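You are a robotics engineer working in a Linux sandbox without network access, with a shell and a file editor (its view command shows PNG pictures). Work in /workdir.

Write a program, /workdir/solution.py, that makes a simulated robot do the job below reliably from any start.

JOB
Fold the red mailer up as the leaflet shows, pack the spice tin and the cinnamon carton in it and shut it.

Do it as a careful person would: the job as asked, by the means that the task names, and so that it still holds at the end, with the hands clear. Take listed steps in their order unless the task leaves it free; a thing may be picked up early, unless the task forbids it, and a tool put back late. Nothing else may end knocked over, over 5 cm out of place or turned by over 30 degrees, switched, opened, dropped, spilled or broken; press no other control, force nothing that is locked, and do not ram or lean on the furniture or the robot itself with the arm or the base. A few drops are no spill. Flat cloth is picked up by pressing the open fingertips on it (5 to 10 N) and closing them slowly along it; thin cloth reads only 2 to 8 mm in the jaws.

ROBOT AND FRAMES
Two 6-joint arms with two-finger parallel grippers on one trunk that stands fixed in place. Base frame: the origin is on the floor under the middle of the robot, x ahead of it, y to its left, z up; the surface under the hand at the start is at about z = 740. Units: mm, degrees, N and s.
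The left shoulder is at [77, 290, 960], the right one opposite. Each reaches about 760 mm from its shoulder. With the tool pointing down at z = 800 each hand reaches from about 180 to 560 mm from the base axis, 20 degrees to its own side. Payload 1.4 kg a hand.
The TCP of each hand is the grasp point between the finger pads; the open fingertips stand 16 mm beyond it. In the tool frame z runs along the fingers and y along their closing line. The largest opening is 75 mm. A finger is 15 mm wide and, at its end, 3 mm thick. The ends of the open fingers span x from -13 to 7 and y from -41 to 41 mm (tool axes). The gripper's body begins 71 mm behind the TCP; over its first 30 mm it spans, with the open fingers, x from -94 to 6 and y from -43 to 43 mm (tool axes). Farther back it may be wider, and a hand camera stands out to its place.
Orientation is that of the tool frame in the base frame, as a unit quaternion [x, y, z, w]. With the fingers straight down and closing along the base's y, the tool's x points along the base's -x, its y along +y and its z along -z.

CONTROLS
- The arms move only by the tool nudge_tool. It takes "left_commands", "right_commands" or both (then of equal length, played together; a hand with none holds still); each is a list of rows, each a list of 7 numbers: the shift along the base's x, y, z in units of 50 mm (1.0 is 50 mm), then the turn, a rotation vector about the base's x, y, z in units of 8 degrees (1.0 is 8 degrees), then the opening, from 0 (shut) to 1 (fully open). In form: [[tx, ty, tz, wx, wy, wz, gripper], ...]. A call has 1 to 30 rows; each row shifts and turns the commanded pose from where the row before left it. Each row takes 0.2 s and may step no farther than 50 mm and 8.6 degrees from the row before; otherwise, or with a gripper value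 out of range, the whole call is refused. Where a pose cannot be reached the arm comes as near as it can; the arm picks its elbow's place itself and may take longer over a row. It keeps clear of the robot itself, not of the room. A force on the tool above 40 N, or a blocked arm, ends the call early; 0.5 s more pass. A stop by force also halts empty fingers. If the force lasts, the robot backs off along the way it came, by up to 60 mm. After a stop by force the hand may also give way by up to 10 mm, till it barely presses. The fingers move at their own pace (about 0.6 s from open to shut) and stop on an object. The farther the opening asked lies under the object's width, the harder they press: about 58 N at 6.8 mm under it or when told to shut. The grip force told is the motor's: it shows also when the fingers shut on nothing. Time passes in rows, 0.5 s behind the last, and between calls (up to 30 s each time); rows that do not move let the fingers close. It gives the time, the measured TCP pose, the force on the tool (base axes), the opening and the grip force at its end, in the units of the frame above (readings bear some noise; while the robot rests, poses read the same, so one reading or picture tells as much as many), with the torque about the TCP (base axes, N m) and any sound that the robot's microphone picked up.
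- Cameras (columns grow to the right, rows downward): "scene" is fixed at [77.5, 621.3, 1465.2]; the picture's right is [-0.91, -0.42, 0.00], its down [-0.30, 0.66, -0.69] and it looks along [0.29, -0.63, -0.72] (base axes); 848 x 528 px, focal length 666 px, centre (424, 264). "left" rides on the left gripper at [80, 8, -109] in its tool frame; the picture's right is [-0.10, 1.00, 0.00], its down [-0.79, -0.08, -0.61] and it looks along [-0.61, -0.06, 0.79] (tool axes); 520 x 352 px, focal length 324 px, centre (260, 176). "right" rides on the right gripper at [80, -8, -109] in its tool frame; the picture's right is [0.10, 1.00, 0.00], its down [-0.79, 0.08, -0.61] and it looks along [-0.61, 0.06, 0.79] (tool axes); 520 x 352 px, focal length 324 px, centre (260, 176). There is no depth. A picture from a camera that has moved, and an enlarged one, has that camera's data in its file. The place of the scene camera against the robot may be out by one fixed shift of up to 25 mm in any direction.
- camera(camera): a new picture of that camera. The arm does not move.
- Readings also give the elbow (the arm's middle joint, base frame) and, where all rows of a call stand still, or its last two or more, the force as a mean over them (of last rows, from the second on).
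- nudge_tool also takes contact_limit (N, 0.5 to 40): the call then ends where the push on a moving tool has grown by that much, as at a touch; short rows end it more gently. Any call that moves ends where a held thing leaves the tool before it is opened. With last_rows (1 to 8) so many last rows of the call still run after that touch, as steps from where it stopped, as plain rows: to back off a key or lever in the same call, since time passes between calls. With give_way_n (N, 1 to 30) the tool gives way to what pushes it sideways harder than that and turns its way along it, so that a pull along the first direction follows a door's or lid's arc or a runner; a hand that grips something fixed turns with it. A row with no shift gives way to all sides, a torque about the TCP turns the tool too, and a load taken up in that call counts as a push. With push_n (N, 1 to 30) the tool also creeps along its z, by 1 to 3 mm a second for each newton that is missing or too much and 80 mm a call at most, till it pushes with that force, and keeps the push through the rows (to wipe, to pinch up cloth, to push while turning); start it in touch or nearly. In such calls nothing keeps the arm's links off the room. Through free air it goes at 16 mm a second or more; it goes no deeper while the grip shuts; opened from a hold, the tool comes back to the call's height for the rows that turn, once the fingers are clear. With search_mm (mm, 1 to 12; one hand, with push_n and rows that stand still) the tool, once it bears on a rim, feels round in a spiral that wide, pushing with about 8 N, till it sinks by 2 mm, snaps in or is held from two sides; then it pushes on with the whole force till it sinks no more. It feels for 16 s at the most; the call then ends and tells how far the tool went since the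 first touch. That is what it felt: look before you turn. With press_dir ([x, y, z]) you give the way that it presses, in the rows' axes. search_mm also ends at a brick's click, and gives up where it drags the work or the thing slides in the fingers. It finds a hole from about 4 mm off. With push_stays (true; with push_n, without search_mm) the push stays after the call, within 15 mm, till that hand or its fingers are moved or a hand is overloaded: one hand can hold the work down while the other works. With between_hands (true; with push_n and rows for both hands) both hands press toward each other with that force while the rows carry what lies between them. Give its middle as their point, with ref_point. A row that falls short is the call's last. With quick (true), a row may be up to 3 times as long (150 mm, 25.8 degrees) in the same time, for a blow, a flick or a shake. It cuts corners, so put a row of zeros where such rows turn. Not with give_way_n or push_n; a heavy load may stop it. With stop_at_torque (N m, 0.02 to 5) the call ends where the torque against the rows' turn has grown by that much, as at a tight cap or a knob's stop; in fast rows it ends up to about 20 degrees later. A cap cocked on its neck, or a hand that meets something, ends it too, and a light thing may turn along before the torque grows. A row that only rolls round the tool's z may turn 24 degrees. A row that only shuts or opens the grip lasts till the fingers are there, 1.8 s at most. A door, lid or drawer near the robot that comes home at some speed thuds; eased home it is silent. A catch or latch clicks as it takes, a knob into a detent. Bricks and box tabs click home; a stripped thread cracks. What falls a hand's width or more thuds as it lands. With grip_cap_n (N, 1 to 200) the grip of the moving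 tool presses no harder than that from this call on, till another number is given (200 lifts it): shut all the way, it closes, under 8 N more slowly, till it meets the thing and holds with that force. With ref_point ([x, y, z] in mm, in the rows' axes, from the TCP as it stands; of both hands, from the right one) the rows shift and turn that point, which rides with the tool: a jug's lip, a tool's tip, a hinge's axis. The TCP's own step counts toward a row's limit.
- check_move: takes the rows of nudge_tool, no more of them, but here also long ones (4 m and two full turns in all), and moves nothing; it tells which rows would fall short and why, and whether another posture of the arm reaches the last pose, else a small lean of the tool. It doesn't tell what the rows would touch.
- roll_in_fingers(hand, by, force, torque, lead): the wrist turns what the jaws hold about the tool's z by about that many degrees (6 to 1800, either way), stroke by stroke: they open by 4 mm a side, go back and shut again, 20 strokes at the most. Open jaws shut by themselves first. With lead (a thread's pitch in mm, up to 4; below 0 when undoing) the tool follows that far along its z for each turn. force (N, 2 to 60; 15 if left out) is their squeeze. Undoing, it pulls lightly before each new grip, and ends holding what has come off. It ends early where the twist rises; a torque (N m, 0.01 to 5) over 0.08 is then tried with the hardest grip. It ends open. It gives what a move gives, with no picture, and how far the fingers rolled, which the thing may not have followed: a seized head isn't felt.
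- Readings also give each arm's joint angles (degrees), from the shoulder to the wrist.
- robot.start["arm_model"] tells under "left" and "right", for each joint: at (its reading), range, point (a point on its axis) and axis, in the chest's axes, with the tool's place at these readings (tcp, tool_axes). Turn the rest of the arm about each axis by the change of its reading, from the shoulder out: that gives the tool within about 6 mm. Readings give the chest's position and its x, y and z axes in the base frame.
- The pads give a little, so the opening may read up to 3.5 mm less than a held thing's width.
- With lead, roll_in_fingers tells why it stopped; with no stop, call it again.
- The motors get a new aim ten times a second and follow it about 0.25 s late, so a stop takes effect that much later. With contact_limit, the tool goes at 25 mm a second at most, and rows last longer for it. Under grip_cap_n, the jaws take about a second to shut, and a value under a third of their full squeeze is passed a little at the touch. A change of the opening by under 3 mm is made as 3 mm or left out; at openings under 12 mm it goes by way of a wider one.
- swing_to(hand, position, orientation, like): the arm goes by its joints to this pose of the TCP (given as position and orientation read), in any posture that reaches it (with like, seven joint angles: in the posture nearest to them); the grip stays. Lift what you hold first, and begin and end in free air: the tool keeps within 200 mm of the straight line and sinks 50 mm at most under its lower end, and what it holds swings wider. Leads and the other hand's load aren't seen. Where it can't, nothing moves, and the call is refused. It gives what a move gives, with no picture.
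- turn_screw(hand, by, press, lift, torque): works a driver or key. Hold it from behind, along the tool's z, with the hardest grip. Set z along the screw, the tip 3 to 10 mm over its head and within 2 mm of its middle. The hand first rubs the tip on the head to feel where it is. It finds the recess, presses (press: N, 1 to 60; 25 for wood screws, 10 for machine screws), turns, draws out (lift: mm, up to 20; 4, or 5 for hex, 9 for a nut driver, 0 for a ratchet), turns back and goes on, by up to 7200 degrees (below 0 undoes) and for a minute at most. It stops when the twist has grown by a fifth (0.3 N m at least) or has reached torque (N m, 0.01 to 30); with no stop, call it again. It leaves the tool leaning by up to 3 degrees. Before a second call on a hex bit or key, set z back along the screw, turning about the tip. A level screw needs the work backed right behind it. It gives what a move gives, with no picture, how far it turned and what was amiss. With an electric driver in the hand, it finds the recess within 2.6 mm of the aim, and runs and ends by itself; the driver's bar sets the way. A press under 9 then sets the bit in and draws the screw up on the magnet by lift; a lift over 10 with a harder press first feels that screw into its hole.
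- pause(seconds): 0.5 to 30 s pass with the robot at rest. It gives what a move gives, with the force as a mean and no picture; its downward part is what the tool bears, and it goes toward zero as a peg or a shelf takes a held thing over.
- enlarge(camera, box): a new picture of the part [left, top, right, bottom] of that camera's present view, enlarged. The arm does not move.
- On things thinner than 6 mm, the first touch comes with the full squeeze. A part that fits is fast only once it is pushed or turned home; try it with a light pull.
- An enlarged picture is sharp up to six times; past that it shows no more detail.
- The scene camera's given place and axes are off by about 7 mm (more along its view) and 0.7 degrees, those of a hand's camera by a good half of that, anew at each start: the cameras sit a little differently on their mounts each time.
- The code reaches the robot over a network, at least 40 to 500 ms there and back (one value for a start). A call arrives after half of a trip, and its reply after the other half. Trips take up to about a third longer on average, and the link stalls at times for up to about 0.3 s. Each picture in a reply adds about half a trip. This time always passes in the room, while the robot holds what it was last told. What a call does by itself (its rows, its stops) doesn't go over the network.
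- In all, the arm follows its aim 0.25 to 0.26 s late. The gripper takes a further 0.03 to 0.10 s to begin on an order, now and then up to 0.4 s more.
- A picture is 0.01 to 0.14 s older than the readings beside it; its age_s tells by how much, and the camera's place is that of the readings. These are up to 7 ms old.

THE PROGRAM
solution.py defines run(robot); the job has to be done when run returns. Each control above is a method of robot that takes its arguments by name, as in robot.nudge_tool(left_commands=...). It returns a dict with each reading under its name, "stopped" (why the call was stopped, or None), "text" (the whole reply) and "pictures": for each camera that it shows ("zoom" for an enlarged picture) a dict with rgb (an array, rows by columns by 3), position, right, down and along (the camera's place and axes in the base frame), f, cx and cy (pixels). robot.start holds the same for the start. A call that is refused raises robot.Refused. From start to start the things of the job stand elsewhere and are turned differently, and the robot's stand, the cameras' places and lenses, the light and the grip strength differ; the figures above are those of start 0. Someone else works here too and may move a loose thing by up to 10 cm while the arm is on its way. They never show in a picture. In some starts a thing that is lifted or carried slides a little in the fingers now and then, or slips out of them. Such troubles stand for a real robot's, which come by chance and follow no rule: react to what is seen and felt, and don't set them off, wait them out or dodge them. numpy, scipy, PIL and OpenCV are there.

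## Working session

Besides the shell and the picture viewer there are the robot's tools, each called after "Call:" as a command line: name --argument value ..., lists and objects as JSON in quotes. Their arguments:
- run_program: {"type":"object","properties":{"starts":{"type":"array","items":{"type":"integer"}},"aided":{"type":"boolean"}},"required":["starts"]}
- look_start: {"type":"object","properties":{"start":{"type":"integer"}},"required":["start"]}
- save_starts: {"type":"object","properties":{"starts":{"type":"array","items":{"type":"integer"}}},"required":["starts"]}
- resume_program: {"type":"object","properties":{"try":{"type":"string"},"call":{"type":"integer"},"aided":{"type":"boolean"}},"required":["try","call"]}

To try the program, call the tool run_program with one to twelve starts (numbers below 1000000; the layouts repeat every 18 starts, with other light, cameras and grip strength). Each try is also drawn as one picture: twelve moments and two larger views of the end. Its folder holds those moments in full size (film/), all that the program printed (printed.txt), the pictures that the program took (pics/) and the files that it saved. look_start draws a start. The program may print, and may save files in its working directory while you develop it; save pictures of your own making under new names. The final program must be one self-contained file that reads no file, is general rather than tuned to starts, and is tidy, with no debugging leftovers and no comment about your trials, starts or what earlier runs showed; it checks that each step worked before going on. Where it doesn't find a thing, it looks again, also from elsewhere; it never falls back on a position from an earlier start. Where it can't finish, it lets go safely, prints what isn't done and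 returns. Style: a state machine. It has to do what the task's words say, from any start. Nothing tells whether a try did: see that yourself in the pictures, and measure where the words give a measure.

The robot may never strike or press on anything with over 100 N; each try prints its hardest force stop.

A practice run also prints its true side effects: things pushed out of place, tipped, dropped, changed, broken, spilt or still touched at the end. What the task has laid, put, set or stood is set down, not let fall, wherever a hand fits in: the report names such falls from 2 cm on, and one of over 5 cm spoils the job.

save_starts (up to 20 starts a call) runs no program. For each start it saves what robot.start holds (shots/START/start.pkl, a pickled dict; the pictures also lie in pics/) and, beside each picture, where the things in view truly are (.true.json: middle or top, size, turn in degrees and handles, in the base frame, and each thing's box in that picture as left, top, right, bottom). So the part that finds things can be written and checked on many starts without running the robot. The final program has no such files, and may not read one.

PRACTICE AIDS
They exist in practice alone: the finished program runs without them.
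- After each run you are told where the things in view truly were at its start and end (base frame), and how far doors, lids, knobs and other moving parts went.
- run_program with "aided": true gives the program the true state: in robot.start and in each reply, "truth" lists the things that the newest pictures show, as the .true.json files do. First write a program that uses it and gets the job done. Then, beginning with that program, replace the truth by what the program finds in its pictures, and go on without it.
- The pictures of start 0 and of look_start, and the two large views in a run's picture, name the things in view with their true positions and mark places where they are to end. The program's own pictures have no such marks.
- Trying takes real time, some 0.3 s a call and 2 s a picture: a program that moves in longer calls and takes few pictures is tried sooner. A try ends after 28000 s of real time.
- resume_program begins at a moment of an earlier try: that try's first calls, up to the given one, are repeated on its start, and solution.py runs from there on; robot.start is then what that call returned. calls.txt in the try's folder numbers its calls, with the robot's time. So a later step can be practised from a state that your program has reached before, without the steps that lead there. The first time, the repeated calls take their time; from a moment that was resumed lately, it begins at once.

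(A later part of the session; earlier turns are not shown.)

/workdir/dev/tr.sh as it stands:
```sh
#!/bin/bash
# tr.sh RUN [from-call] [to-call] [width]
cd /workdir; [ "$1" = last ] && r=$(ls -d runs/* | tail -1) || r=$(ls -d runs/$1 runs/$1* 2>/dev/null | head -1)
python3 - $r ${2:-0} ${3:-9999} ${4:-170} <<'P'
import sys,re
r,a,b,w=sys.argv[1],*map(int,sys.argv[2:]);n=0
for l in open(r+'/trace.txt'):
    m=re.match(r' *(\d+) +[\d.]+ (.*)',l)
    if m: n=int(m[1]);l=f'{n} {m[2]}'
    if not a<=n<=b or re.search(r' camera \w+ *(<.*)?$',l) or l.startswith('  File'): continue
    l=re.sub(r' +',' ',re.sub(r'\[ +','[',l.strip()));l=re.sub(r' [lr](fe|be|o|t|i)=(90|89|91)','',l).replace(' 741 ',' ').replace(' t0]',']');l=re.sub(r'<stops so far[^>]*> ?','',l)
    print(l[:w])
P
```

Call:
run_program --starts '[72,77,79,89,76,80,81,82,85,88]' --aided true

```text
start 72: the program ran to its end; ended at 711 s after 327 calls; force stops 0; side effects: none; picture: runs/088_start72/film.png
truly, at the start (base frame, mm): red mailer middle [329.0, -13.0, 741.0], turned -80.0 degrees; spice tin middle [394.0, 370.0, 750.0], turned -121.0 degrees; red mailer inside top [333.0, -12.0, 743.0], turned -80.0 degrees; cinnamon carton middle [460.0, -387.0, 750.0], turned -71.0 degrees; red mailer left outer wall middle [307.0, 116.0, 741.0], turned to -0.0 degrees (shut 90.0, open 0.0); red mailer left wall top middle [301.0, 152.0, 741.0], turned to 0.0 degrees (shut 90.0, open 0.0); red mailer left inner wall middle [295.0, 186.0, 741.0], turned to 0.0 degrees (shut 90.0, open 0.0); red mailer left back ear middle [398.0, 122.0, 741.0], turned to 0.0 degrees (shut 90.0, open 0.0); red mailer left front ear middle [220.0, 92.0, 741.0], turned to -0.0 degrees (shut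 90.0, open 0.0); red mailer right front ear middle [260.0, -148.0, 741.0], turned to -0.0 degrees (shut 90.0, open 0.0); red mailer right outer wall middle [351.0, -142.0, 741.0], turned to -0.0 degrees (shut 90.0, open 0.0); red mailer right wall top middle [357.0, -177.0, 741.0], turned to 0.0 degrees (shut 90.0, open 0.0); red mailer right inner wall middle [363.0, -212.0, 741.0], turned to 0.0 degrees (shut 90.0, open 0.0); red mailer back wall middle [420.0, 2.0, 741.0], turned to -0.0 degrees (shut 90.0, open 0.0); red mailer front wall middle [239.0, -28.0, 741.0], turned to 0.0 degrees (shut 90.0, open 0.0); red mailer left lid wing middle [490.0, 127.0, 741.0], turned to 0.0 degrees (shut 90.0, open 0.0)
truly, at the end (base frame, mm): red mailer left wall top middle [380.0, 90.0, 806.0], turned to 90.9 degrees (shut 90.0, open 0.0); red mailer right wall top middle [381.0, -100.0, 806.0], turned to 91.7 degrees (shut 90.0, open 0.0); red mailer left lid wing middle [381.0, 80.0, 780.0], turned to 94.9 degrees (shut 90.0, open 0.0); red mailer left outer wall middle [380.0, 93.0, 774.0], turned to 89.6 degrees (shut 90.0, open 0.0); red mailer left inner wall middle [380.0, 86.0, 774.0], turned to 88.5 degrees (shut 90.0, open 0.0); red mailer right lid wing middle [382.0, -90.0, 780.0], turned to 95.3 degrees (shut 90.0, open 0.0); red mailer right outer wall middle [381.0, -104.0, 774.0], turned to 89.6 degrees (shut 90.0, open 0.0); red mailer right inner wall middle [381.0, -97.0, 774.0], turned to 87.7 degrees (shut 90.0, open 0.0); red mailer lid middle [381.0, -5.0, 804.0], turned to 91.1 degrees (shut 90.0, open 0.0); red mailer back wall middle [439.0, -5.0, 774.0], turned to 91.2 degrees (shut 90.0, open 0.0); red mailer tuck flap middle [324.0, -6.0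, 773.0], turned to 88.5 degrees (shut 90.0, open 0.0); red mailer front wall middle [321.0, -6.0, 774.0], turned to 89.2 degrees (shut 90.0, open 0.0); leaflet middle [731.0, 0.0, 873.0], turned -90.0 degrees
truly, parts that move: red mailer left outer wall turns from 90 (shut) to 0 (open) degrees: -0 at the start, -0 to 90.5 on the way, 89.6 at the end; red mailer left wall top turns from 90 (shut) to 0 (open) degrees: 0 at the start, 0 to 98.4 on the way, 90.9 at the end; red mailer left inner wall turns from 90 (shut) to 0 (open) degrees: 0 at the start, 0 to 108.2 on the way, 88.5 at the end; red mailer left back ear turns from 90 (shut) to 0 (open) degrees: 0 at the start, -31.4 to 144.9 on the way, 89.5 at the end; red mailer left front ear turns from 90 (shut) to 0 (open) degrees: -0 at the start, -0 to 162.3 on the way, 89.5 at the end; red mailer right front ear turns from 90 (shut) to 0 (open) degrees: -0 at the start, -0 to 160.1 on the way, 89.5 at the end; red mailer right outer wall turns from 90 (shut) to 0 (open) degrees: -0 at the start, -0.4 to 90.4 on the way, 89.6 at the end; red mailer right wall top turns from 90 (shut) to 0 (open) degrees: 0 at the start, -0.6 to 98.8 on the way, 91.7 at the end
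@60 Could not bend the back wall upright: a move ended early: stopped in row 19 (right hand): the arm was blocked (hand on something outside); the command
@327 The mailer is folded, packed and shut.
again {'bend_back': 3}

start 77: the program ran to its end; ended at 779 s after 361 calls; force stops 0; side effects: none; picture: runs/088_start77/film.png
truly, at the start (base frame, mm): red mailer middle [308.0, 69.0, 741.0], turned -106.0 degrees; spice tin middle [349.0, 380.0, 750.0], turned -50.0 degrees; red mailer inside top [312.0, 67.0, 743.0], turned -106.0 degrees; cinnamon carton middle [338.0, -305.0, 750.0], turned -141.0 degrees; red mailer right outer wall middle [272.0, -57.0, 741.0], turned to -0.0 degrees (shut 90.0, open 0.0); red mailer right wall top middle [262.0, -92.0, 741.0], turned to 0.0 degrees (shut 90.0, open 0.0); red mailer right inner wall middle [253.0, -126.0, 741.0], turned to 0.0 degrees (shut 90.0, open 0.0); red mailer right back ear middle [362.0, -73.0, 741.0], turned to 0.0 degrees (shut 90.0, open 0.0); red mailer right front ear middle [188.0, -24.0, 741.0], turned to -0.0 degrees (shut 90.0, open 0.0); red mailer left wall top middle [353.0, 229.0, 741.0], turned to 0.0 degrees (shut 90.0, open 0.0); red mailer left outer wall middle [343.0, 195.0, 741.0], turned to -0.0 degrees (shut 90.0, open 0.0); red mailer left inner wall middle [363.0, 263.0, 741.0], turned to 0.0 degrees (shut 90.0, open 0.0); red mailer front wall middle [220.0, 93.0, 741.0], turned to 0.0 degrees (shut 90.0, open 0.0); red mailer back wall middle [396.0, 44.0, 741.0], turned to -0.0 degrees (shut 90.0, open 0.0); red mailer left front ear middle [254.0, 210.0, 741.0], turned to -0.0 degrees (shut 90.0, open 0.0); red mailer right lid wing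 middle [453.0, -88.0, 741.0], turned to 0.0 degrees (shut 90.0, open 0.0)
truly, at the end (base frame, mm): red mailer left wall top middle [371.0, 97.0, 807.0], turned to 90.4 degrees (shut 90.0, open 0.0); red mailer right wall top middle [371.0, -93.0, 807.0], turned to 89.6 degrees (shut 90.0, open 0.0); red mailer left lid wing middle [372.0, 87.0, 780.0], turned to 95.4 degrees (shut 90.0, open 0.0); red mailer left outer wall middle [371.0, 101.0, 774.0], turned to 89.6 degrees (shut 90.0, open 0.0); red mailer left inner wall middle [371.0, 94.0, 774.0], turned to 89.0 degrees (shut 90.0, open 0.0); red mailer right lid wing middle [372.0, -83.0, 780.0], turned to 95.4 degrees (shut 90.0, open 0.0); red mailer right outer wall middle [371.0, -96.0, 774.0], turned to 89.6 degrees (shut 90.0, open 0.0); red mailer right inner wall middle [371.0, -89.0, 775.0], turned to 89.8 degrees (shut 90.0, open 0.0); red mailer lid middle [372.0, 2.0, 804.0], turned to 91.1 degrees (shut 90.0, open 0.0); red mailer back wall middle [430.0, 2.0, 774.0], turned to 91.2 degrees (shut 90.0, open 0.0); red mailer tuck flap middle [315.0, 2.0, 773.0], turned to 88.5 degrees (shut 90.0, open 0.0); red mailer front wall middle [312.0, 2.0, 774.0], turned to 89.2 degrees (shut 90.0, open 0.0); leaflet middle [731.0, 50.0, 873.0], turned -90.0 degrees
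truly, parts that move: red mailer right outer wall turns from 90 (shut) to 0 (open) degrees: -0 at the start, -0 to 90.4 on the way, 89.6 at the end; red mailer right wall top turns from 90 (shut) to 0 (open) degrees: 0 at the start, 0 to 99.1 on the way, 89.6 at the end; red mailer right inner wall turns from 90 (shut) to 0 (open) degrees: 0 at the start, 0 to 110.3 on the way, 89.8 at the end; red mailer right back ear turns from 90 (shut) to 0 (open) degrees: 0 at the start, -21.2 to 147 on the way, 89.5 at the end; red mailer right front ear turns from 90 (shut) to 0 (open) degrees: -0 at the start, -1.4 to 154.2 on the way, 89.5 at the end; red mailer left wall top turns from 90 (shut) to 0 (open) degrees: 0 at the start, -0.7 to 97.1 on the way, 90.4 at the end; red mailer left outer wall turns from 90 (shut) to 0 (open) degrees: -0 at the start, -0.1 to 90.6 on the way, 89.6 at the end; red mailer left inner wall turns from 90 (shut) to 0 (open) degrees: 0 at the start, 0 to 108.2 on the way, 89 at the end
@79 Could not bend the back wall upright: a move ended early: stopped in row 16 (left hand): the arm was blocked (hand on something outside); the commande
@361 The mailer is folded, packed and shut.
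again {'centre': 3, 'bend_back': 3, 'crease_back': 2}

start 79: the program ran to its end; ended at 712 s after 353 calls; force stops 0; side effects: none; picture: runs/088_start79/film.png
truly, at the start (base frame, mm): red mailer middle [309.0, 7.0, 741.0], turned -110.0 degrees; spice tin middle [447.0, 278.0, 750.0], turned 23.0 degrees; red mailer inside top [313.0, 6.0, 743.0], turned -110.0 degrees; cinnamon carton middle [341.0, -311.0, 750.0], turned 76.0 degrees; red mailer left outer wall middle [355.0, 130.0, 741.0], turned to -0.0 degrees (shut 90.0, open 0.0); red mailer right outer wall middle [264.0, -116.0, 741.0], turned to -0.0 degrees (shut 90.0, open 0.0); red mailer right back ear middle [352.0, -138.0, 741.0], turned to 0.0 degrees (shut 90.0, open 0.0); red mailer right wall top middle [252.0, -149.0, 741.0], turned to 0.0 degrees (shut 90.0, open 0.0); red mailer left front ear middle [267.0, 152.0, 741.0], turned to -0.0 degrees (shut 90.0, open 0.0); red mailer left wall top middle [367.0, 164.0, 741.0], turned to 0.0 degrees (shut 90.0, open 0.0); red mailer right inner wall middle [240.0, -182.0, 741.0], turned to 0.0 degrees (shut 90.0, open 0.0); red mailer left inner wall middle [379.0, 197.0, 741.0], turned to 0.0 degrees (shut 90.0, open 0.0); red mailer front wall middle [224.0, 39.0, 741.0], turned to 0.0 degrees (shut 90.0, open 0.0); red mailer left back ear middle [436.0, 90.0, 741.0], turned to 0.0 degrees (shut 90.0, open 0.0); red mailer right front ear middle [183.0, -75.0, 741.0], turned to -0.0 degrees (shut 90.0, open 0.0); red mailer back wall middle [396.0, -24.0, 741.0], turned to -0.0 degrees (shut 90.0, open 0.0)
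truly, at the end (base frame, mm): red mailer left wall top middle [397.0, 81.0, 807.0], turned to 88.7 degrees (shut 90.0, open 0.0); red mailer right wall top middle [400.0, -109.0, 807.0], turned to 90.3 degrees (shut 90.0, open 0.0); red mailer left lid wing middle [398.0, 71.0, 780.0], turned to 94.3 degrees (shut 90.0, open 0.0); red mailer right lid wing middle [401.0, -99.0, 780.0], turned to 93.9 degrees (shut 90.0, open 0.0); red mailer right outer wall middle [400.0, -112.0, 774.0], turned to 89.6 degrees (shut 90.0, open 0.0); red mailer left outer wall middle [397.0, 85.0, 774.0], turned to 89.6 degrees (shut 90.0, open 0.0); red mailer right inner wall middle [400.0, -105.0, 774.0], turned to 89.1 degrees (shut 90.0, open 0.0); red mailer left inner wall middle [397.0, 77.0, 775.0], turned to 90.7 degrees (shut 90.0, open 0.0); red mailer lid middle [399.0, -14.0, 804.0], turned to 91.3 degrees (shut 90.0, open 0.0); red mailer back wall middle [457.0, -13.0, 774.0], turned to 91.0 degrees (shut 90.0, open 0.0); red mailer tuck flap middle [342.0, -15.0, 773.0], turned to 88.3 degrees (shut 90.0, open 0.0); red mailer front wall middle [339.0, -15.0, 774.0], turned to 89.3 degrees (shut 90.0, open 0.0); leaflet middle [731.0, -17.0, 873.0], turned -90.0 degrees
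truly, parts that move: red mailer left outer wall turns from 90 (shut) to 0 (open) degrees: -0 at the start, -0.7 to 90.6 on the way, 89.6 at the end; red mailer right outer wall turns from 90 (shut) to 0 (open) degrees: -0 at the start, -0 to 90.4 on the way, 89.6 at the end; red mailer right back ear turns from 90 (shut) to 0 (open) degrees: 0 at the start, -31.5 to 155.4 on the way, 89.5 at the end; red mailer right wall top turns from 90 (shut) to 0 (open) degrees: 0 at the start, 0 to 98.2 on the way, 90.3 at the end; red mailer left front ear turns from 90 (shut) to 0 (open) degrees: -0 at the start, -0 to 158.6 on the way, 89.5 at the end; red mailer left wall top turns from 90 (shut) to 0 (open) degrees: 0 at the start, -0.7 to 96.1 on the way, 88.7 at the end; red mailer right inner wall turns from 90 (shut) to 0 (open) degrees: 0 at the start, -0.1 to 106.5 on the way, 89.1 at the end; red mailer left inner wall turns from 90 (shut) to 0 (open) degrees: 0 at the start, 0 to 109.1 on the way, 90.7 at the end
@86 Could not bend the back wall upright: a move ended early: stopped in row 19 (left hand): the arm was blocked (hand on something outside); the commande
@353 The mailer is folded, packed and shut.
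again {'centre': 3, 'bend_back': 3}

start 89: the program ran to its end; ended at 348 s after 173 calls; force stops 2, the hardest at 40 N; side effects: none; picture: runs/088_start89/film.png
truly, at the start (base frame, mm): red mailer middle [380.0, -160.0, 741.0], turned -94.0 degrees; spice tin middle [325.0, 228.0, 750.0], turned -57.0 degrees; red mailer inside top [384.0, -161.0, 743.0], turned -94.0 degrees; cinnamon carton middle [441.0, -566.0, 750.0], turned -82.0 degrees; red mailer left front ear middle [298.0, -34.0, 741.0], turned to -0.0 degrees (shut 90.0, open 0.0); red mailer left outer wall middle [389.0, -30.0, 741.0], turned to -0.0 degrees (shut 90.0, open 0.0); red mailer left wall top middle [391.0, 6.0, 741.0], turned to 0.0 degrees (shut 90.0, open 0.0); red mailer left inner wall middle [393.0, 41.0, 741.0], turned to 0.0 degrees (shut 90.0, open 0.0); red mailer front wall middle [289.0, -155.0, 741.0], turned to 0.0 degrees (shut 90.0, open 0.0); red mailer left back ear middle [478.0, -45.0, 741.0], turned to 0.0 degrees (shut 90.0, open 0.0); red mailer back wall middle [472.0, -166.0, 741.0], turned to -0.0 degrees (shut 90.0, open 0.0); red mailer right front ear middle [283.0, -276.0, 741.0], turned to -0.0 degrees (shut 90.0, open 0.0); red mailer right outer wall middle [372.0, -291.0, 741.0], turned to -0.0 degrees (shut 90.0, open 0.0); red mailer right inner wall middle [368.0, -362.0, 741.0], turned to 0.0 degrees (shut 90.0, open 0.0); red mailer left lid wing middle [569.0, -61.0, 741.0], turned to 0.0 degrees (shut 90.0, open 0.0); red mailer right wall top middle [370.0, -327.0, 741.0], turned to 0.0 degrees (shut 90.0, open 0.0)
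truly, at the end (base frame, mm): red mailer middle [434.0, 6.0, 741.0], turned -95.0 degrees; spice tin middle [315.0, 346.0, 750.0], turned 3.0 degrees; red mailer inside top [438.0, 6.0, 743.0], turned -95.0 degrees; cinnamon carton middle [441.0, -566.0, 750.0], turned -82.0 degrees; red mailer right lid wing middle [514.0, -112.0, 860.0], turned to 3.1 degrees (shut 90.0, open 0.0); red mailer right front ear middle [347.0, -108.0, 767.0], turned to 0.1 degrees (shut 90.0, open 0.0); red mailer left front ear middle [368.0, 134.0, 767.0], turned to 1.1 degrees (shut 90.0, open 0.0); red mailer tuck flap middle [547.0, -4.0, 943.0], turned to 0.3 degrees (shut 90.0, open 0.0); red mailer left lid wing middle [535.0, 109.0, 860.0], turned to -0.9 degrees (shut 90.0, open 0.0); red mailer front wall middle [357.0, 13.0, 768.0], turned to 54.0 degrees (shut 90.0, open 0.0); red mailer lid middle [525.0, -2.0, 860.0], turned to 0.3 degrees (shut 90.0, open 0.0); red mailer right outer wall middle [423.0, -124.0, 742.0], turned to 0.0 degrees (shut 90.0, open 0.0); red mailer right wall top middle [420.0, -160.0, 742.0], turned to 0.2 degrees (shut 90.0, open 0.0); red mailer right inner wall middle [417.0, -195.0, 742.0], turned to -0.0 degrees (shut 90.0, open 0.0); red mailer right back ear middle [496.0, -120.0, 770.0], turned to -12.6 degrees (shut 90.0, open 0.0); red mailer left outer wall middle [446.0, 137.0, 742.0], turned to 0.0 degrees (shut 90.0, open 0.0)
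truly, parts that move: red mailer left front ear turns from 90 (shut) to 0 (open) degrees: -0 at the start, -0 to 1.3 on the way, 1.1 at the end; red mailer left outer wall turns from 90 (shut) to 0 (open) degrees: -0 at the start, -0.2 to 0.6 on the way, 0 at the end; red mailer left wall top turns from 90 (shut) to 0 (open) degrees: 0 at the start, -0.7 to 0.4 on the way, -0.4 at the end; red mailer left inner wall turns from 90 (shut) to 0 (open) degrees: 0 at the start, 0 to 0.8 on the way, 0.4 at the end; red mailer front wall turns from 90 (shut) to 0 (open) degrees: 0 at the start, 0 to 100.4 on the way, 54 at the end; red mailer left back ear turns from 90 (shut) to 0 (open) degrees: 0 at the start, -36.5 to 0 on the way, -17.7 at the end; red mailer back wall turns from 90 (shut) to 0 (open) degrees: -0 at the start, -0.1 to 150.1 on the way, 74.6 at the end; red mailer right front ear turns from 90 (shut) to 0 (open) degrees: -0 at the start, -8.8 to 0.1 on the way, 0.1 at the end
@77 Could not bend the back wall upright: a move ended early: stopped in row 19 (left hand): the arm was blocked (hand on something outside); the commande
@89 Could not bend the back wall upright: a move ended early: stopped in row 16 (left hand): the arm was blocked (hand on something outside); the commande
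@145 Could not raise the front wall: a move ended early: stopped in row 2 (right hand): the force on the tool passed its limit at 40 N (the readings are fr
@155 Could not raise the front wall: the left hand falls short: row 1 (row 1: joint 4 at its end (1 is at the shoulder); short by 18.0 mm and 5.0 degrees)
@166 Could not raise the front wall: a move ended early: stopped in row 3 (left hand): the force on the tool passed its limit at 40 N (the readings are fro
again {'centre': 3, 'bend_back': 5, 'crease_back': 2, 'raise_front': 7}

start 76: the program ran to its end; ended at 677 s after 324 calls; force stops 0; side effects: none; picture: runs/088_start76/film.png
truly, at the start (base frame, mm): red mailer middle [432.0, 31.0, 741.0], turned -79.0 degrees; spice tin middle [591.0, 270.0, 750.0], turned 146.0 degrees; red mailer inside top [436.0, 32.0, 743.0], turned -79.0 degrees; cinnamon carton middle [561.0, -371.0, 750.0], turned 145.0 degrees; red mailer left inner wall middle [394.0, 229.0, 741.0], turned to 0.0 degrees (shut 90.0, open 0.0); red mailer left wall top middle [401.0, 195.0, 741.0], turned to 0.0 degrees (shut 90.0, open 0.0); red mailer left front ear middle [321.0, 133.0, 741.0], turned to -0.0 degrees (shut 90.0, open 0.0); red mailer left outer wall middle [407.0, 159.0, 741.0], turned to -0.0 degrees (shut 90.0, open 0.0); red mailer left back ear middle [498.0, 167.0, 741.0], turned to 0.0 degrees (shut 90.0, open 0.0); red mailer right inner wall middle [471.0, -168.0, 741.0], turned to 0.0 degrees (shut 90.0, open 0.0)
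truly, at the end (base frame, mm): red mailer right wall top middle [386.0, -106.0, 807.0], turned to 89.2 degrees (shut 90.0, open 0.0); red mailer left wall top middle [385.0, 84.0, 807.0], turned to 88.7 degrees (shut 90.0, open 0.0); red mailer right lid wing middle [387.0, -96.0, 780.0], turned to 95.3 degrees (shut 90.0, open 0.0); red mailer right outer wall middle [386.0, -110.0, 774.0], turned to 89.6 degrees (shut 90.0, open 0.0); red mailer left lid wing middle [386.0, 73.0, 780.0], turned to 96.3 degrees (shut 90.0, open 0.0); red mailer right inner wall middle [386.0, -103.0, 775.0], turned to 90.1 degrees (shut 90.0, open 0.0); red mailer left outer wall middle [385.0, 87.0, 774.0], turned to 89.6 degrees (shut 90.0, open 0.0); red mailer left inner wall middle [385.0, 80.0, 775.0], turned to 90.7 degrees (shut 90.0, open 0.0); red mailer lid middle [386.0, -11.0, 804.0], turned to 91.2 degrees (shut 90.0, open 0.0); red mailer back wall middle [444.0, -11.0, 774.0], turned to 91.1 degrees (shut 90.0, open 0.0); red mailer tuck flap middle [329.0, -11.0, 773.0], turned to 88.4 degrees (shut 90.0, open 0.0); red mailer front wall middle [326.0, -11.0, 774.0], turned to 89.3 degrees (shut 90.0, open 0.0)
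truly, parts that move: red mailer left inner wall turns from 90 (shut) to 0 (open) degrees: 0 at the start, -0.1 to 109.3 on the way, 90.7 at the end; red mailer left wall top turns from 90 (shut) to 0 (open) degrees: 0 at the start, 0 to 96.1 on the way, 88.7 at the end; red mailer left front ear turns from 90 (shut) to 0 (open) degrees: -0 at the start, -0 to 161.9 on the way, 89.5 at the end; red mailer left outer wall turns from 90 (shut) to 0 (open) degrees: -0 at the start, -0 to 90.6 on the way, 89.6 at the end; red mailer left back ear turns from 90 (shut) to 0 (open) degrees: 0 at the start, -32.7 to 143.2 on the way, 89.5 at the end; red mailer right inner wall turns from 90 (shut) to 0 (open) degrees: 0 at the start, 0 to 109.1 on the way, 90.1 at the end; red mailer right front ear turns from 90 (shut) to 0 (open) degrees: -0 at the start, -1.9 to 161.4 on the way, 89.5 at the end; red mailer front wall turns from 90 (shut) to 0 (open) degrees: 0 at the start, 0 to 103 on the way, 89.3 at the end
@324 The mailer is folded, packed and shut.

start 80: the program ran to its end; ended at 816 s after 377 calls; force stops 0; side effects: none; picture: runs/088_start80/film.png
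truly, at the start (base frame, mm): red mailer middle [352.0, -23.0, 741.0], turned -55.0 degrees; spice tin middle [304.0, 250.0, 750.0], turned -39.0 degrees; red mailer inside top [355.0, -21.0, 743.0], turned -55.0 degrees; cinnamon carton middle [360.0, -345.0, 750.0], turned -44.0 degrees; red mailer right front ear middle [348.0, -174.0, 741.0], turned to -0.0 degrees (shut 90.0, open 0.0); red mailer left outer wall middle [277.0, 84.0, 741.0], turned to -0.0 degrees (shut 90.0, open 0.0); red mailer left back ear middle [356.0, 128.0, 741.0], turned to 0.0 degrees (shut 90.0, open 0.0); red mailer right wall top middle [448.0, -159.0, 741.0], turned to 0.0 degrees (shut 90.0, open 0.0); red mailer left wall top middle [256.0, 114.0, 741.0], turned to 0.0 degrees (shut 90.0, open 0.0); red mailer right outer wall middle [427.0, -130.0, 741.0], turned to -0.0 degrees (shut 90.0, open 0.0); red mailer right inner wall middle [468.0, -188.0, 741.0], turned to 0.0 degrees (shut 90.0, open 0.0); red mailer back wall middle [427.0, 30.0, 741.0], turned to -0.0 degrees (shut 90.0, open 0.0); red mailer left inner wall middle [236.0, 143.0, 741.0], turned to 0.0 degrees (shut 90.0, open 0.0); red mailer left front ear middle [209.0, 25.0, 741.0], turned to -0.0 degrees (shut 90.0, open 0.0); red mailer left lid wing middle [437.0, 173.0, 741.0], turned to 0.0 degrees (shut 90.0, open 0.0); red mailer front wall middle [277.0, -75.0, 741.0], turned to 0.0 degrees (shut 90.0, open 0.0)
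truly, at the end (base frame, mm): red mailer left wall top middle [363.0, 88.0, 807.0], turned to 88.7 degrees (shut 90.0, open 0.0); red mailer right wall top middle [358.0, -102.0, 807.0], turned to 89.4 degrees (shut 90.0, open 0.0); red mailer left lid wing middle [363.0, 78.0, 780.0], turned to 94.4 degrees (shut 90.0, open 0.0); red mailer left outer wall middle [363.0, 91.0, 774.0], turned to 89.6 degrees (shut 90.0, open 0.0); red mailer left inner wall middle [363.0, 84.0, 775.0], turned to 90.7 degrees (shut 90.0, open 0.0); red mailer right lid wing middle [359.0, -92.0, 780.0], turned to 95.4 degrees (shut 90.0, open 0.0); red mailer right outer wall middle [358.0, -106.0, 774.0], turned to 89.6 degrees (shut 90.0, open 0.0); red mailer right inner wall middle [359.0, -99.0, 775.0], turned to 90.0 degrees (shut 90.0, open 0.0); red mailer lid middle [361.0, -7.0, 804.0], turned to 91.1 degrees (shut 90.0, open 0.0); red mailer back wall middle [419.0, -9.0, 774.0], turned to 91.2 degrees (shut 90.0, open 0.0); red mailer tuck flap middle [304.0, -6.0, 773.0], turned to 88.6 degrees (shut 90.0, open 0.0); red mailer front wall middle [301.0, -6.0, 774.0], turned to 89.2 degrees (shut 90.0, open 0.0); leaflet middle [781.0, -50.0, 873.0], turned -90.0 degrees
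truly, parts that move: red mailer right front ear turns from 90 (shut) to 0 (open) degrees: -0 at the start, -0 to 159.2 on the way, 89.5 at the end; red mailer left outer wall turns from 90 (shut) to 0 (open) degrees: -0 at the start, -0 to 90.5 on the way, 89.6 at the end; red mailer left back ear turns from 90 (shut) to 0 (open) degrees: 0 at the start, -18.4 to 146.3 on the way, 89.5 at the end; red mailer right wall top turns from 90 (shut) to 0 (open) degrees: 0 at the start, -0.7 to 97.9 on the way, 89.4 at the end; red mailer left wall top turns from 90 (shut) to 0 (open) degrees: 0 at the start, 0 to 95.8 on the way, 88.7 at the end; red mailer right outer wall turns from 90 (shut) to 0 (open) degrees: -0 at the start, -0.2 to 90.4 on the way, 89.6 at the end; red mailer right inner wall turns from 90 (shut) to 0 (open) degrees: 0 at the start, 0 to 109.4 on the way, 90 at the end; red mailer back wall turns from 90 (shut) to 0 (open) degrees: -0 at the start, -0.1 to 145.1 on the way, 91.2 at the end
@87 Could not bend the back wall upright: a move ended early: stopped in row 16 (right hand): the arm was blocked (hand on something outside); the command
@377 The mailer is folded, packed and shut.
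again {'centre': 3, 'bend_back': 3, 'crease_back': 3}

start 81: the program ran to its end; ended at 884 s after 394 calls; force stops 0; side effects: none; picture: runs/088_start81/film.png
truly, at the start (base frame, mm): red mailer middle [291.0, 43.0, 741.0], turned -97.0 degrees; spice tin middle [266.0, 325.0, 750.0], turned 164.0 degrees; red mailer inside top [295.0, 42.0, 743.0], turned -97.0 degrees; cinnamon carton middle [524.0, -256.0, 750.0], turned -109.0 degrees; red mailer left outer wall middle [307.0, 173.0, 741.0], turned to -0.0 degrees (shut 90.0, open 0.0); red mailer left wall top middle [312.0, 209.0, 741.0], turned to 0.0 degrees (shut 90.0, open 0.0); red mailer left inner wall middle [316.0, 244.0, 741.0], turned to 0.0 degrees (shut 90.0, open 0.0); red mailer left front ear middle [217.0, 175.0, 741.0], turned to -0.0 degrees (shut 90.0, open 0.0); red mailer left back ear middle [395.0, 152.0, 741.0], turned to 0.0 degrees (shut 90.0, open 0.0); red mailer front wall middle [200.0, 55.0, 741.0], turned to 0.0 degrees (shut 90.0, open 0.0); red mailer back wall middle [382.0, 31.0, 741.0], turned to -0.0 degrees (shut 90.0, open 0.0); red mailer left lid wing middle [485.0, 130.0, 741.0], turned to 0.0 degrees (shut 90.0, open 0.0); red mailer right inner wall middle [265.0, -158.0, 741.0], turned to 0.0 degrees (shut 90.0, open 0.0); red mailer lid middle [471.0, 20.0, 741.0], turned to -0.0 degrees (shut 90.0, open 0.0); red mailer right wall top middle [270.0, -123.0, 741.0], turned to 0.0 degrees (shut 90.0, open 0.0); red mailer right outer wall middle [274.0, -87.0, 741.0], turned to -0.0 degrees (shut 90.0, open 0.0)
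truly, at the end (base frame, mm): red mailer middle [491.0, 29.0, 741.0], turned -124.0 degrees; spice tin middle [493.0, 38.0, 753.0], turned 56.0 degrees; red mailer inside top [495.0, 27.0, 743.0], turned -124.0 degrees; cinnamon carton middle [518.0, 6.0, 765.0], turned -124.0 degrees; red mailer right lid wing middle [481.0, -97.0, 864.0], turned to 2.0 degrees (shut 90.0, open 0.0); red mailer right wall top middle [439.0, -50.0, 806.0], turned to 91.0 degrees (shut 90.0, open 0.0); red mailer tuck flap middle [546.0, -8.0, 950.0], turned to -1.2 degrees (shut 90.0, open 0.0); red mailer front wall middle [442.0, 62.0, 774.0], turned to 89.7 degrees (shut 90.0, open 0.0); red mailer right outer wall middle [437.0, -53.0, 774.0], turned to 89.6 degrees (shut 90.0, open 0.0); red mailer right inner wall middle [441.0, -47.0, 774.0], turned to 88.4 degrees (shut 90.0, open 0.0); red mailer lid middle [543.0, -5.0, 864.0], turned to -1.5 degrees (shut 90.0, open 0.0); red mailer left wall top middle [544.0, 108.0, 807.0], turned to 89.3 degrees (shut 90.0, open 0.0); red mailer left lid wing middle [605.0, 87.0, 864.0], turned to 0.0 degrees (shut 90.0, open 0.0); red mailer left inner wall middle [542.0, 105.0, 775.0], turned to 90.0 degrees (shut 90.0, open 0.0); red mailer left outer wall middle [546.0, 111.0, 774.0], turned to 89.6 degrees (shut 90.0, open 0.0); red mailer back wall middle [541.0, -4.0, 774.0], turned to 89.2 degrees (shut 90.0, open 0.0)
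truly, parts that move: red mailer left outer wall turns from 90 (shut) to 0 (open) degrees: -0 at the start, -0.8 to 90.4 on the way, 89.6 at the end; red mailer left wall top turns from 90 (shut) to 0 (open) degrees: 0 at the start, -0.6 to 99.1 on the way, 89.3 at the end; red mailer left inner wall turns from 90 (shut) to 0 (open) degrees: 0 at the start, 0 to 108.9 on the way, 90 at the end; red mailer left front ear turns from 90 (shut) to 0 (open) degrees: -0 at the start, -0 to 157.1 on the way, 89.5 at the end; red mailer left back ear turns from 90 (shut) to 0 (open) degrees: 0 at the start, -36.1 to 150.2 on the way, 89.5 at the end; red mailer front wall turns from 90 (shut) to 0 (open) degrees: 0 at the start, 0 to 103.7 on the way, 89.7 at the end; red mailer back wall turns from 90 (shut) to 0 (open) degrees: -0 at the start, -0 to 149.9 on the way, 89.2 at the end; red mailer left lid wing turns from 90 (shut) to 0 (open) degrees: 0 at the start, 0 to 0.1 on the way, 0 at the end
@218 Could not pack the spice tin: the spice tin is not in the jaws
@242 Could not pack the spice tin: the left hand falls short: row 1 (row 1: the arm would meet the other arm; short by 23.0 mm and 0.0 degrees)
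@258 Could not pack the spice tin: the right hand falls short: row 1 (row 1: the arm would meet the other arm; short by 36.0 mm and 0.0 degrees)
@332 Could not pack the cinnamon carton: the left hand falls short: row 3 (row 3: the arm would meet the other arm; short by 17.0 mm and 1.0 degrees)
@380 Could not pack the cinnamon carton: the right hand falls short: row 1 (row 1: the arm would meet the other arm; short by 14.0 mm and 6.0 degrees)
@388 Could not pack the cinnamon carton: the left hand cannot reach [521. 189. 940.]
@394 Could not pack the cinnamon carton: the left hand cannot reach [521. 189. 940.]
again {'crease_back': 2, 'pack_tin': 8, 'pack_carton': 9}

start 82: the program ran to its end; ended at 993 s after 402 calls; force stops 0; side effects: none; picture: runs/088_start82/film.png
truly, at the start (base frame, mm): red mailer middle [279.0, -103.0, 741.0], turned -58.0 degrees; spice tin middle [295.0, 206.0, 750.0], turned -59.0 degrees; red mailer inside top [282.0, -101.0, 743.0], turned -58.0 degrees; cinnamon carton middle [358.0, -394.0, 750.0], turned 128.0 degrees; red mailer left back ear middle [290.0, 48.0, 741.0], turned to 0.0 degrees (shut 90.0, open 0.0); red mailer left outer wall middle [209.0, 8.0, 741.0], turned to -0.0 degrees (shut 90.0, open 0.0); red mailer left wall top middle [189.0, 38.0, 741.0], turned to 0.0 degrees (shut 90.0, open 0.0); red mailer left inner wall middle [171.0, 68.0, 741.0], turned to 0.0 degrees (shut 90.0, open 0.0); red mailer left lid wing middle [373.0, 88.0, 741.0], turned to 0.0 degrees (shut 90.0, open 0.0); red mailer back wall middle [356.0, -54.0, 741.0], turned to -0.0 degrees (shut 90.0, open 0.0); red mailer left front ear middle [138.0, -48.0, 741.0], turned to -0.0 degrees (shut 90.0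, open 0.0); red mailer lid middle [432.0, -6.0, 741.0], turned to -0.0 degrees (shut 90.0, open 0.0); red mailer right outer wall middle [348.0, -213.0, 741.0], turned to -0.0 degrees (shut 90.0, open 0.0); red mailer right front ear middle [267.0, -253.0, 741.0], turned to -0.0 degrees (shut 90.0, open 0.0); red mailer front wall middle [201.0, -151.0, 741.0], turned to 0.0 degrees (shut 90.0, open 0.0); red mailer right wall top middle [368.0, -244.0, 741.0], turned to 0.0 degrees (shut 90.0, open 0.0)
truly, at the end (base frame, mm): red mailer right wall top middle [385.0, -106.0, 807.0], turned to 89.8 degrees (shut 90.0, open 0.0); red mailer left wall top middle [385.0, 84.0, 807.0], turned to 88.7 degrees (shut 90.0, open 0.0); red mailer right lid wing middle [386.0, -96.0, 780.0], turned to 95.6 degrees (shut 90.0, open 0.0); red mailer left lid wing middle [385.0, 72.0, 780.0], turned to 99.9 degrees (shut 90.0, open 0.0); red mailer right outer wall middle [385.0, -110.0, 774.0], turned to 89.6 degrees (shut 90.0, open 0.0); red mailer left outer wall middle [385.0, 87.0, 774.0], turned to 89.6 degrees (shut 90.0, open 0.0); red mailer right inner wall middle [385.0, -102.0, 775.0], turned to 89.6 degrees (shut 90.0, open 0.0); red mailer left inner wall middle [385.0, 80.0, 775.0], turned to 90.6 degrees (shut 90.0, open 0.0); red mailer lid middle [385.0, -11.0, 804.0], turned to 91.1 degrees (shut 90.0, open 0.0); red mailer back wall middle [443.0, -11.0, 774.0], turned to 91.2 degrees (shut 90.0, open 0.0); red mailer front wall middle [326.0, -11.0, 774.0], turned to 89.2 degrees (shut 90.0, open 0.0); red mailer tuck flap middle [329.0, -11.0, 773.0], turned to 88.5 degrees (shut 90.0, open 0.0); leaflet middle [731.0, -100.0, 873.0], turned -90.0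 degrees
truly, parts that move: red mailer left back ear turns from 90 (shut) to 0 (open) degrees: 0 at the start, -26 to 91.5 on the way, 89.5 at the end; red mailer left outer wall turns from 90 (shut) to 0 (open) degrees: -0 at the start, -0.2 to 90.5 on the way, 89.6 at the end; red mailer left wall top turns from 90 (shut) to 0 (open) degrees: 0 at the start, -0.7 to 97.8 on the way, 88.7 at the end; red mailer left inner wall turns from 90 (shut) to 0 (open) degrees: 0 at the start, 0 to 109.6 on the way, 90.6 at the end; red mailer left lid wing turns from 90 (shut) to 0 (open) degrees: 0 at the start, -2.4 to 168.4 on the way, 99.9 at the end; red mailer back wall turns from 90 (shut) to 0 (open) degrees: -0 at the start, -0.1 to 147 on the way, 91.2 at the end; red mailer left front ear turns from 90 (shut) to 0 (open) degrees: -0 at the start, -0 to 156 on the way, 89.5 at the end; red mailer lid turns from 90 (shut) to 0 (open) degrees: -0 at the start, -3.4 to 91.2 on the way, 91.1 at the end
@102 Could not bend the back wall upright: a move ended early: stopped in row 19 (left hand): the arm was blocked (hand on something outside); the commande
@402 The mailer is folded, packed and shut.
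again {'lay_blank': 3, 'centre': 3, 'bend_back': 3, 'pack_tight': 3, 'left_wing': 2}

start 85: the program ran to its end; ended at 912 s after 360 calls; force stops 0; side effects: none; picture: runs/088_start85/film.png
truly, at the start (base frame, mm): red mailer middle [464.0, 43.0, 741.0], turned -102.0 degrees; spice tin middle [570.0, 367.0, 750.0], turned 35.0 degrees; red mailer inside top [468.0, 42.0, 743.0], turned -102.0 degrees; cinnamon carton middle [623.0, -241.0, 750.0], turned -68.0 degrees; red mailer right inner wall middle [422.0, -155.0, 741.0], turned to 0.0 degrees (shut 90.0, open 0.0); red mailer left front ear middle [401.0, 180.0, 741.0], turned to -0.0 degrees (shut 90.0, open 0.0); red mailer right wall top middle [430.0, -121.0, 741.0], turned to 0.0 degrees (shut 90.0, open 0.0); red mailer left inner wall middle [506.0, 240.0, 741.0], turned to 0.0 degrees (shut 90.0, open 0.0)
truly, at the end (base frame, mm): red mailer left wall top middle [398.0, 95.0, 807.0], turned to 88.8 degrees (shut 90.0, open 0.0); red mailer right wall top middle [401.0, -96.0, 807.0], turned to 90.1 degrees (shut 90.0, open 0.0); red mailer left lid wing middle [399.0, 84.0, 780.0], turned to 96.1 degrees (shut 90.0, open 0.0); red mailer right lid wing middle [402.0, -85.0, 780.0], turned to 95.5 degrees (shut 90.0, open 0.0); red mailer right outer wall middle [401.0, -99.0, 774.0], turned to 89.6 degrees (shut 90.0, open 0.0); red mailer left outer wall middle [398.0, 98.0, 774.0], turned to 89.6 degrees (shut 90.0, open 0.0); red mailer left inner wall middle [398.0, 91.0, 775.0], turned to 90.6 degrees (shut 90.0, open 0.0); red mailer right inner wall middle [401.0, -92.0, 775.0], turned to 89.3 degrees (shut 90.0, open 0.0); red mailer lid middle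 [400.0, 0.0, 804.0], turned to 91.2 degrees (shut 90.0, open 0.0); red mailer back wall middle [458.0, 1.0, 774.0], turned to 91.1 degrees (shut 90.0, open 0.0); red mailer front wall middle [340.0, -1.0, 774.0], turned to 89.3 degrees (shut 90.0, open 0.0); red mailer tuck flap middle [343.0, -1.0, 773.0], turned to 88.4 degrees (shut 90.0, open 0.0)
truly, parts that move: red mailer right inner wall turns from 90 (shut) to 0 (open) degrees: 0 at the start, 0 to 108.3 on the way, 89.3 at the end; red mailer left front ear turns from 90 (shut) to 0 (open) degrees: -0 at the start, -0 to 162.7 on the way, 89.5 at the end; red mailer right wall top turns from 90 (shut) to 0 (open) degrees: 0 at the start, -0.7 to 98.5 on the way, 90.1 at the end; red mailer left inner wall turns from 90 (shut) to 0 (open) degrees: 0 at the start, 0 to 110.7 on the way, 90.6 at the end; red mailer front wall turns from 90 (shut) to 0 (open) degrees: 0 at the start, 0 to 104.9 on the way, 89.3 at the end; red mailer right front ear turns from 90 (shut) to 0 (open) degrees: -0 at the start, -0 to 156.7 on the way, 89.5 at the end; red mailer right outer wall turns from 90 (shut) to 0 (open) degrees: -0 at the start, -0 to 90.4 on the way, 89.6 at the end; red mailer left outer wall turns from 90 (shut) to 0 (open) degrees: -0 at the start, -0 to 90.6 on the way, 89.6 at the end
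@76 Could not bend the back wall upright: a move ended early: stopped in row 19 (right hand): the arm was blocked (hand on something outside); the command
@88 Could not bend the back wall upright: a move ended early: stopped in row 16 (right hand): the arm was blocked (hand on something outside); the command
@360 The mailer is folded, packed and shut.
again {'lay_blank': 3, 'bend_back': 5, 'crease_back': 2}

start 88: the program ran to its end; ended at 861 s after 352 calls; force stops 0; side effects: none; picture: runs/088_start88/film.png
truly, at the start (base frame, mm): red mailer middle [279.0, 127.0, 741.0], turned -56.0 degrees; spice tin middle [430.0, 529.0, 750.0], turned -48.0 degrees; red mailer inside top [282.0, 129.0, 743.0], turned -56.0 degrees; cinnamon carton middle [241.0, -218.0, 750.0], turned -167.0 degrees; red mailer right front ear middle [272.0, -24.0, 741.0], turned to -0.0 degrees (shut 90.0, open 0.0); red mailer right outer wall middle [352.0, 18.0, 741.0], turned to -0.0 degrees (shut 90.0, open 0.0); red mailer right wall top middle [372.0, -12.0, 741.0], turned to 0.0 degrees (shut 90.0, open 0.0); red mailer front wall middle [203.0, 76.0, 741.0], turned to 0.0 degrees (shut 90.0, open 0.0); red mailer right inner wall middle [392.0, -41.0, 741.0], turned to 0.0 degrees (shut 90.0, open 0.0); red mailer right back ear middle [422.0, 76.0, 741.0], turned to 0.0 degrees (shut 90.0, open 0.0); red mailer back wall middle [355.0, 178.0, 741.0], turned to -0.0 degrees (shut 90.0, open 0.0); red mailer left front ear middle [137.0, 177.0, 741.0], turned to -0.0 degrees (shut 90.0, open 0.0); red mailer left outer wall middle [206.0, 235.0, 741.0], turned to -0.0 degrees (shut 90.0, open 0.0); red mailer right lid wing middle [492.0,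 136.0, 741.0], turned to 0.0 degrees (shut 90.0, open 0.0); red mailer lid middle [430.0, 228.0, 741.0], turned to -0.0 degrees (shut 90.0, open 0.0); red mailer left back ear middle [286.0, 277.0, 741.0], turned to 0.0 degrees (shut 90.0, open 0.0)
truly, at the end (base frame, mm): red mailer left wall top middle [382.0, 98.0, 807.0], turned to 88.4 degrees (shut 90.0, open 0.0); red mailer right wall top middle [385.0, -93.0, 807.0], turned to 89.1 degrees (shut 90.0, open 0.0); red mailer left lid wing middle [383.0, 87.0, 780.0], turned to 94.9 degrees (shut 90.0, open 0.0); red mailer right lid wing middle [386.0, -82.0, 780.0], turned to 95.3 degrees (shut 90.0, open 0.0); red mailer right outer wall middle [385.0, -96.0, 774.0], turned to 89.6 degrees (shut 90.0, open 0.0); red mailer left outer wall middle [382.0, 101.0, 774.0], turned to 89.6 degrees (shut 90.0, open 0.0); red mailer left inner wall middle [382.0, 94.0, 775.0], turned to 90.9 degrees (shut 90.0, open 0.0); red mailer right inner wall middle [385.0, -89.0, 775.0], turned to 90.3 degrees (shut 90.0, open 0.0); red mailer lid middle [384.0, 2.0, 804.0], turned to 91.1 degrees (shut 90.0, open 0.0); red mailer back wall middle [442.0, 3.0, 774.0], turned to 91.2 degrees (shut 90.0, open 0.0); red mailer tuck flap middle [327.0, 1.0, 773.0], turned to 88.5 degrees (shut 90.0, open 0.0); red mailer front wall middle [324.0, 1.0, 774.0], turned to 89.2 degrees (shut 90.0, open 0.0); leaflet middle [728.0, 121.0, 873.0], turned -92.0 degrees
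truly, parts that move: red mailer right front ear turns from 90 (shut) to 0 (open) degrees: -0 at the start, -4.9 to 157.7 on the way, 89.5 at the end; red mailer right outer wall turns from 90 (shut) to 0 (open) degrees: -0 at the start, -0.3 to 90.4 on the way, 89.6 at the end; red mailer right wall top turns from 90 (shut) to 0 (open) degrees: 0 at the start, -0.6 to 98.2 on the way, 89.1 at the end; red mailer front wall turns from 90 (shut) to 0 (open) degrees: 0 at the start, 0 to 102.6 on the way, 89.2 at the end; red mailer right inner wall turns from 90 (shut) to 0 (open) degrees: 0 at the start, 0 to 109.2 on the way, 90.3 at the end; red mailer right back ear turns from 90 (shut) to 0 (open) degrees: 0 at the start, -35.6 to 148.3 on the way, 89.5 at the end; red mailer back wall turns from 90 (shut) to 0 (open) degrees: -0 at the start, -0.1 to 149.9 on the way, 91.2 at the end; red mailer left front ear turns from 90 (shut) to 0 (open) degrees: -0 at the start, -0 to 159.7 on the way, 89.5 at the end
@88 Could not bend the back wall upright: a move ended early: stopped in row 16 (right hand): the arm was blocked (hand on something outside); the command
@352 The mailer is folded, packed and shut.
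again {'centre': 3, 'bend_back': 3}
```

```bash
cd /workdir; wc -l src/*.py; ls runs | tail -12; dev/tr.sh 088_start72 50 72 200
```

```text
  177 src/a_geometry.py
  297 src/b_vision.py
   66 src/b_wares.py
  185 src/c_motion.py
  468 src/d_hands.py
  721 src/e_job.py
 1914 total
087_start87
087_start89
088_start72
088_start76
088_start77
088_start79
088_start80
088_start81
088_start82
088_start85
088_start88
088_start89
50 look_over l:[-2 215 160] lag[2 0 0] F[5 -3 0] w0 r:[-1 -217 160] lag[1 2 0] F[0 1 -1] w0 [331 -12 9]
fit r126 [330.4 -15.5 8.3] b=36 lw=17
fit l149 [330.5 -17.4 8.5] b=36 lw=18
--- centre @52
53 hover l:[-11 131 150] lag[1 -1 0] F[-1 2 0] w0 r:[-11 -132 149] lag[1 2 1] F[3 0 0] w0 [331 -12 9]
54 drag l:[-3 128 5] lag[2 -1 -1] F[1 -1 12] w0 r:[-1 -128 4] lag[1 1 0] F[1 1 12] w0 [331 -12 9]
55 drag l:[93 135 5] lag[11 -2 0] F[-6 1 8] w0 r:[63 -120 4] lag[3 3 0] F[-5 -1 7] w0 [400 7 4] BW=33
56 drag l:[101 132 94] lag[2 2 1] F[2 -2 -3] w0 r:[66 -118 93] lag[1 2 1] F[1 0 -1] w0 [401 7 3]
57 look_over l:[-1 216 158] lag[1 -1 2] F[-4 -1 -3] w0 r:[-3 -216 158] lag[3 1 2] F[-2 0 -2] w0 [401 7 3]
fit r133 [402.4 1.3 2.9] b=33 lw=17
fit l144 [401.9 1.5 3.1] b=33 lw=17
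--- centre @59
--- bend_back @59
60 swing_lid l:[167 175 30] lag[0 0 0] F[1 0 -1] w0 r:[-3 -63 12] lag[0 0 0] F[0 0 0] w0 <stopped:stopped in row 19 (right hand): the arm was blocked (hand on something outs> <stopped in row 19 (rig:t
!!! Could not bend the back wall upright: a move ended early: stopped in row 19 (right hand): the arm was blocked (hand on something outside); the commanded pose is now the measured one
--- bend_back @60
61 let_go l:[167 175 30] lag[0 0 0] F[-2 -1 0] w14 [402 7 3]
62 let_go l:[152 232 156] lag[0 -2 5] F[0 -1 -1] w14 [402 7 3]
63 let_go r:[-4 -65 11] lag[-4 -1 -4] F[0 1 1] w14 [401 7 3]
64 let_go r:[-52 -113 131] lag[11 5 12] F[1 -1 -2] w14 [398 4 3]
65 overview l:[-58 142 244] lag[1 0 0] F[2 0 0] w75 r:[-84 -143 231] lag[12 5 13] F[-7 -3 -3] w75 [398 4 3]
trued right [-9.1 -5.3 -10.1] [2.1 1.3 -1.4]
fit r136 [400.1 -3. 2.6] b=32 lw=16
fit l143 [399. -2.1 2.8] b=31 l=2 lw=17
fit s214 [399.4 -1.8 2.8] b=31 l=2 lw=17
--- bend_back @68
69 swing_lid l:[167 176 24] lag[-1 -1 1] F[-4 -2 1] w0 r:[-12 -68 1] lag[5 1 4] F[-2 -1 16] w0 [398 4 3]
70 swing_lid l:[7 55 97] lag[6 3 4] F[6 0 0] w0 r:[-7 -71 2] lag[0 4 3] F[-4 -2 18] w0 [409 0 -3] BW=126 LLW=25 lid=4 RLW=-8
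71 pause [409 0 -3]
72 leave_lid l:[141 187 84] lag[-1 -2 -1] F[-5 -1 0] w0 r:[-10 -71 0] lag[2 4 4] F[-2 -2 18] w0 [409 0 -3] BW=66 RLW=-1
```

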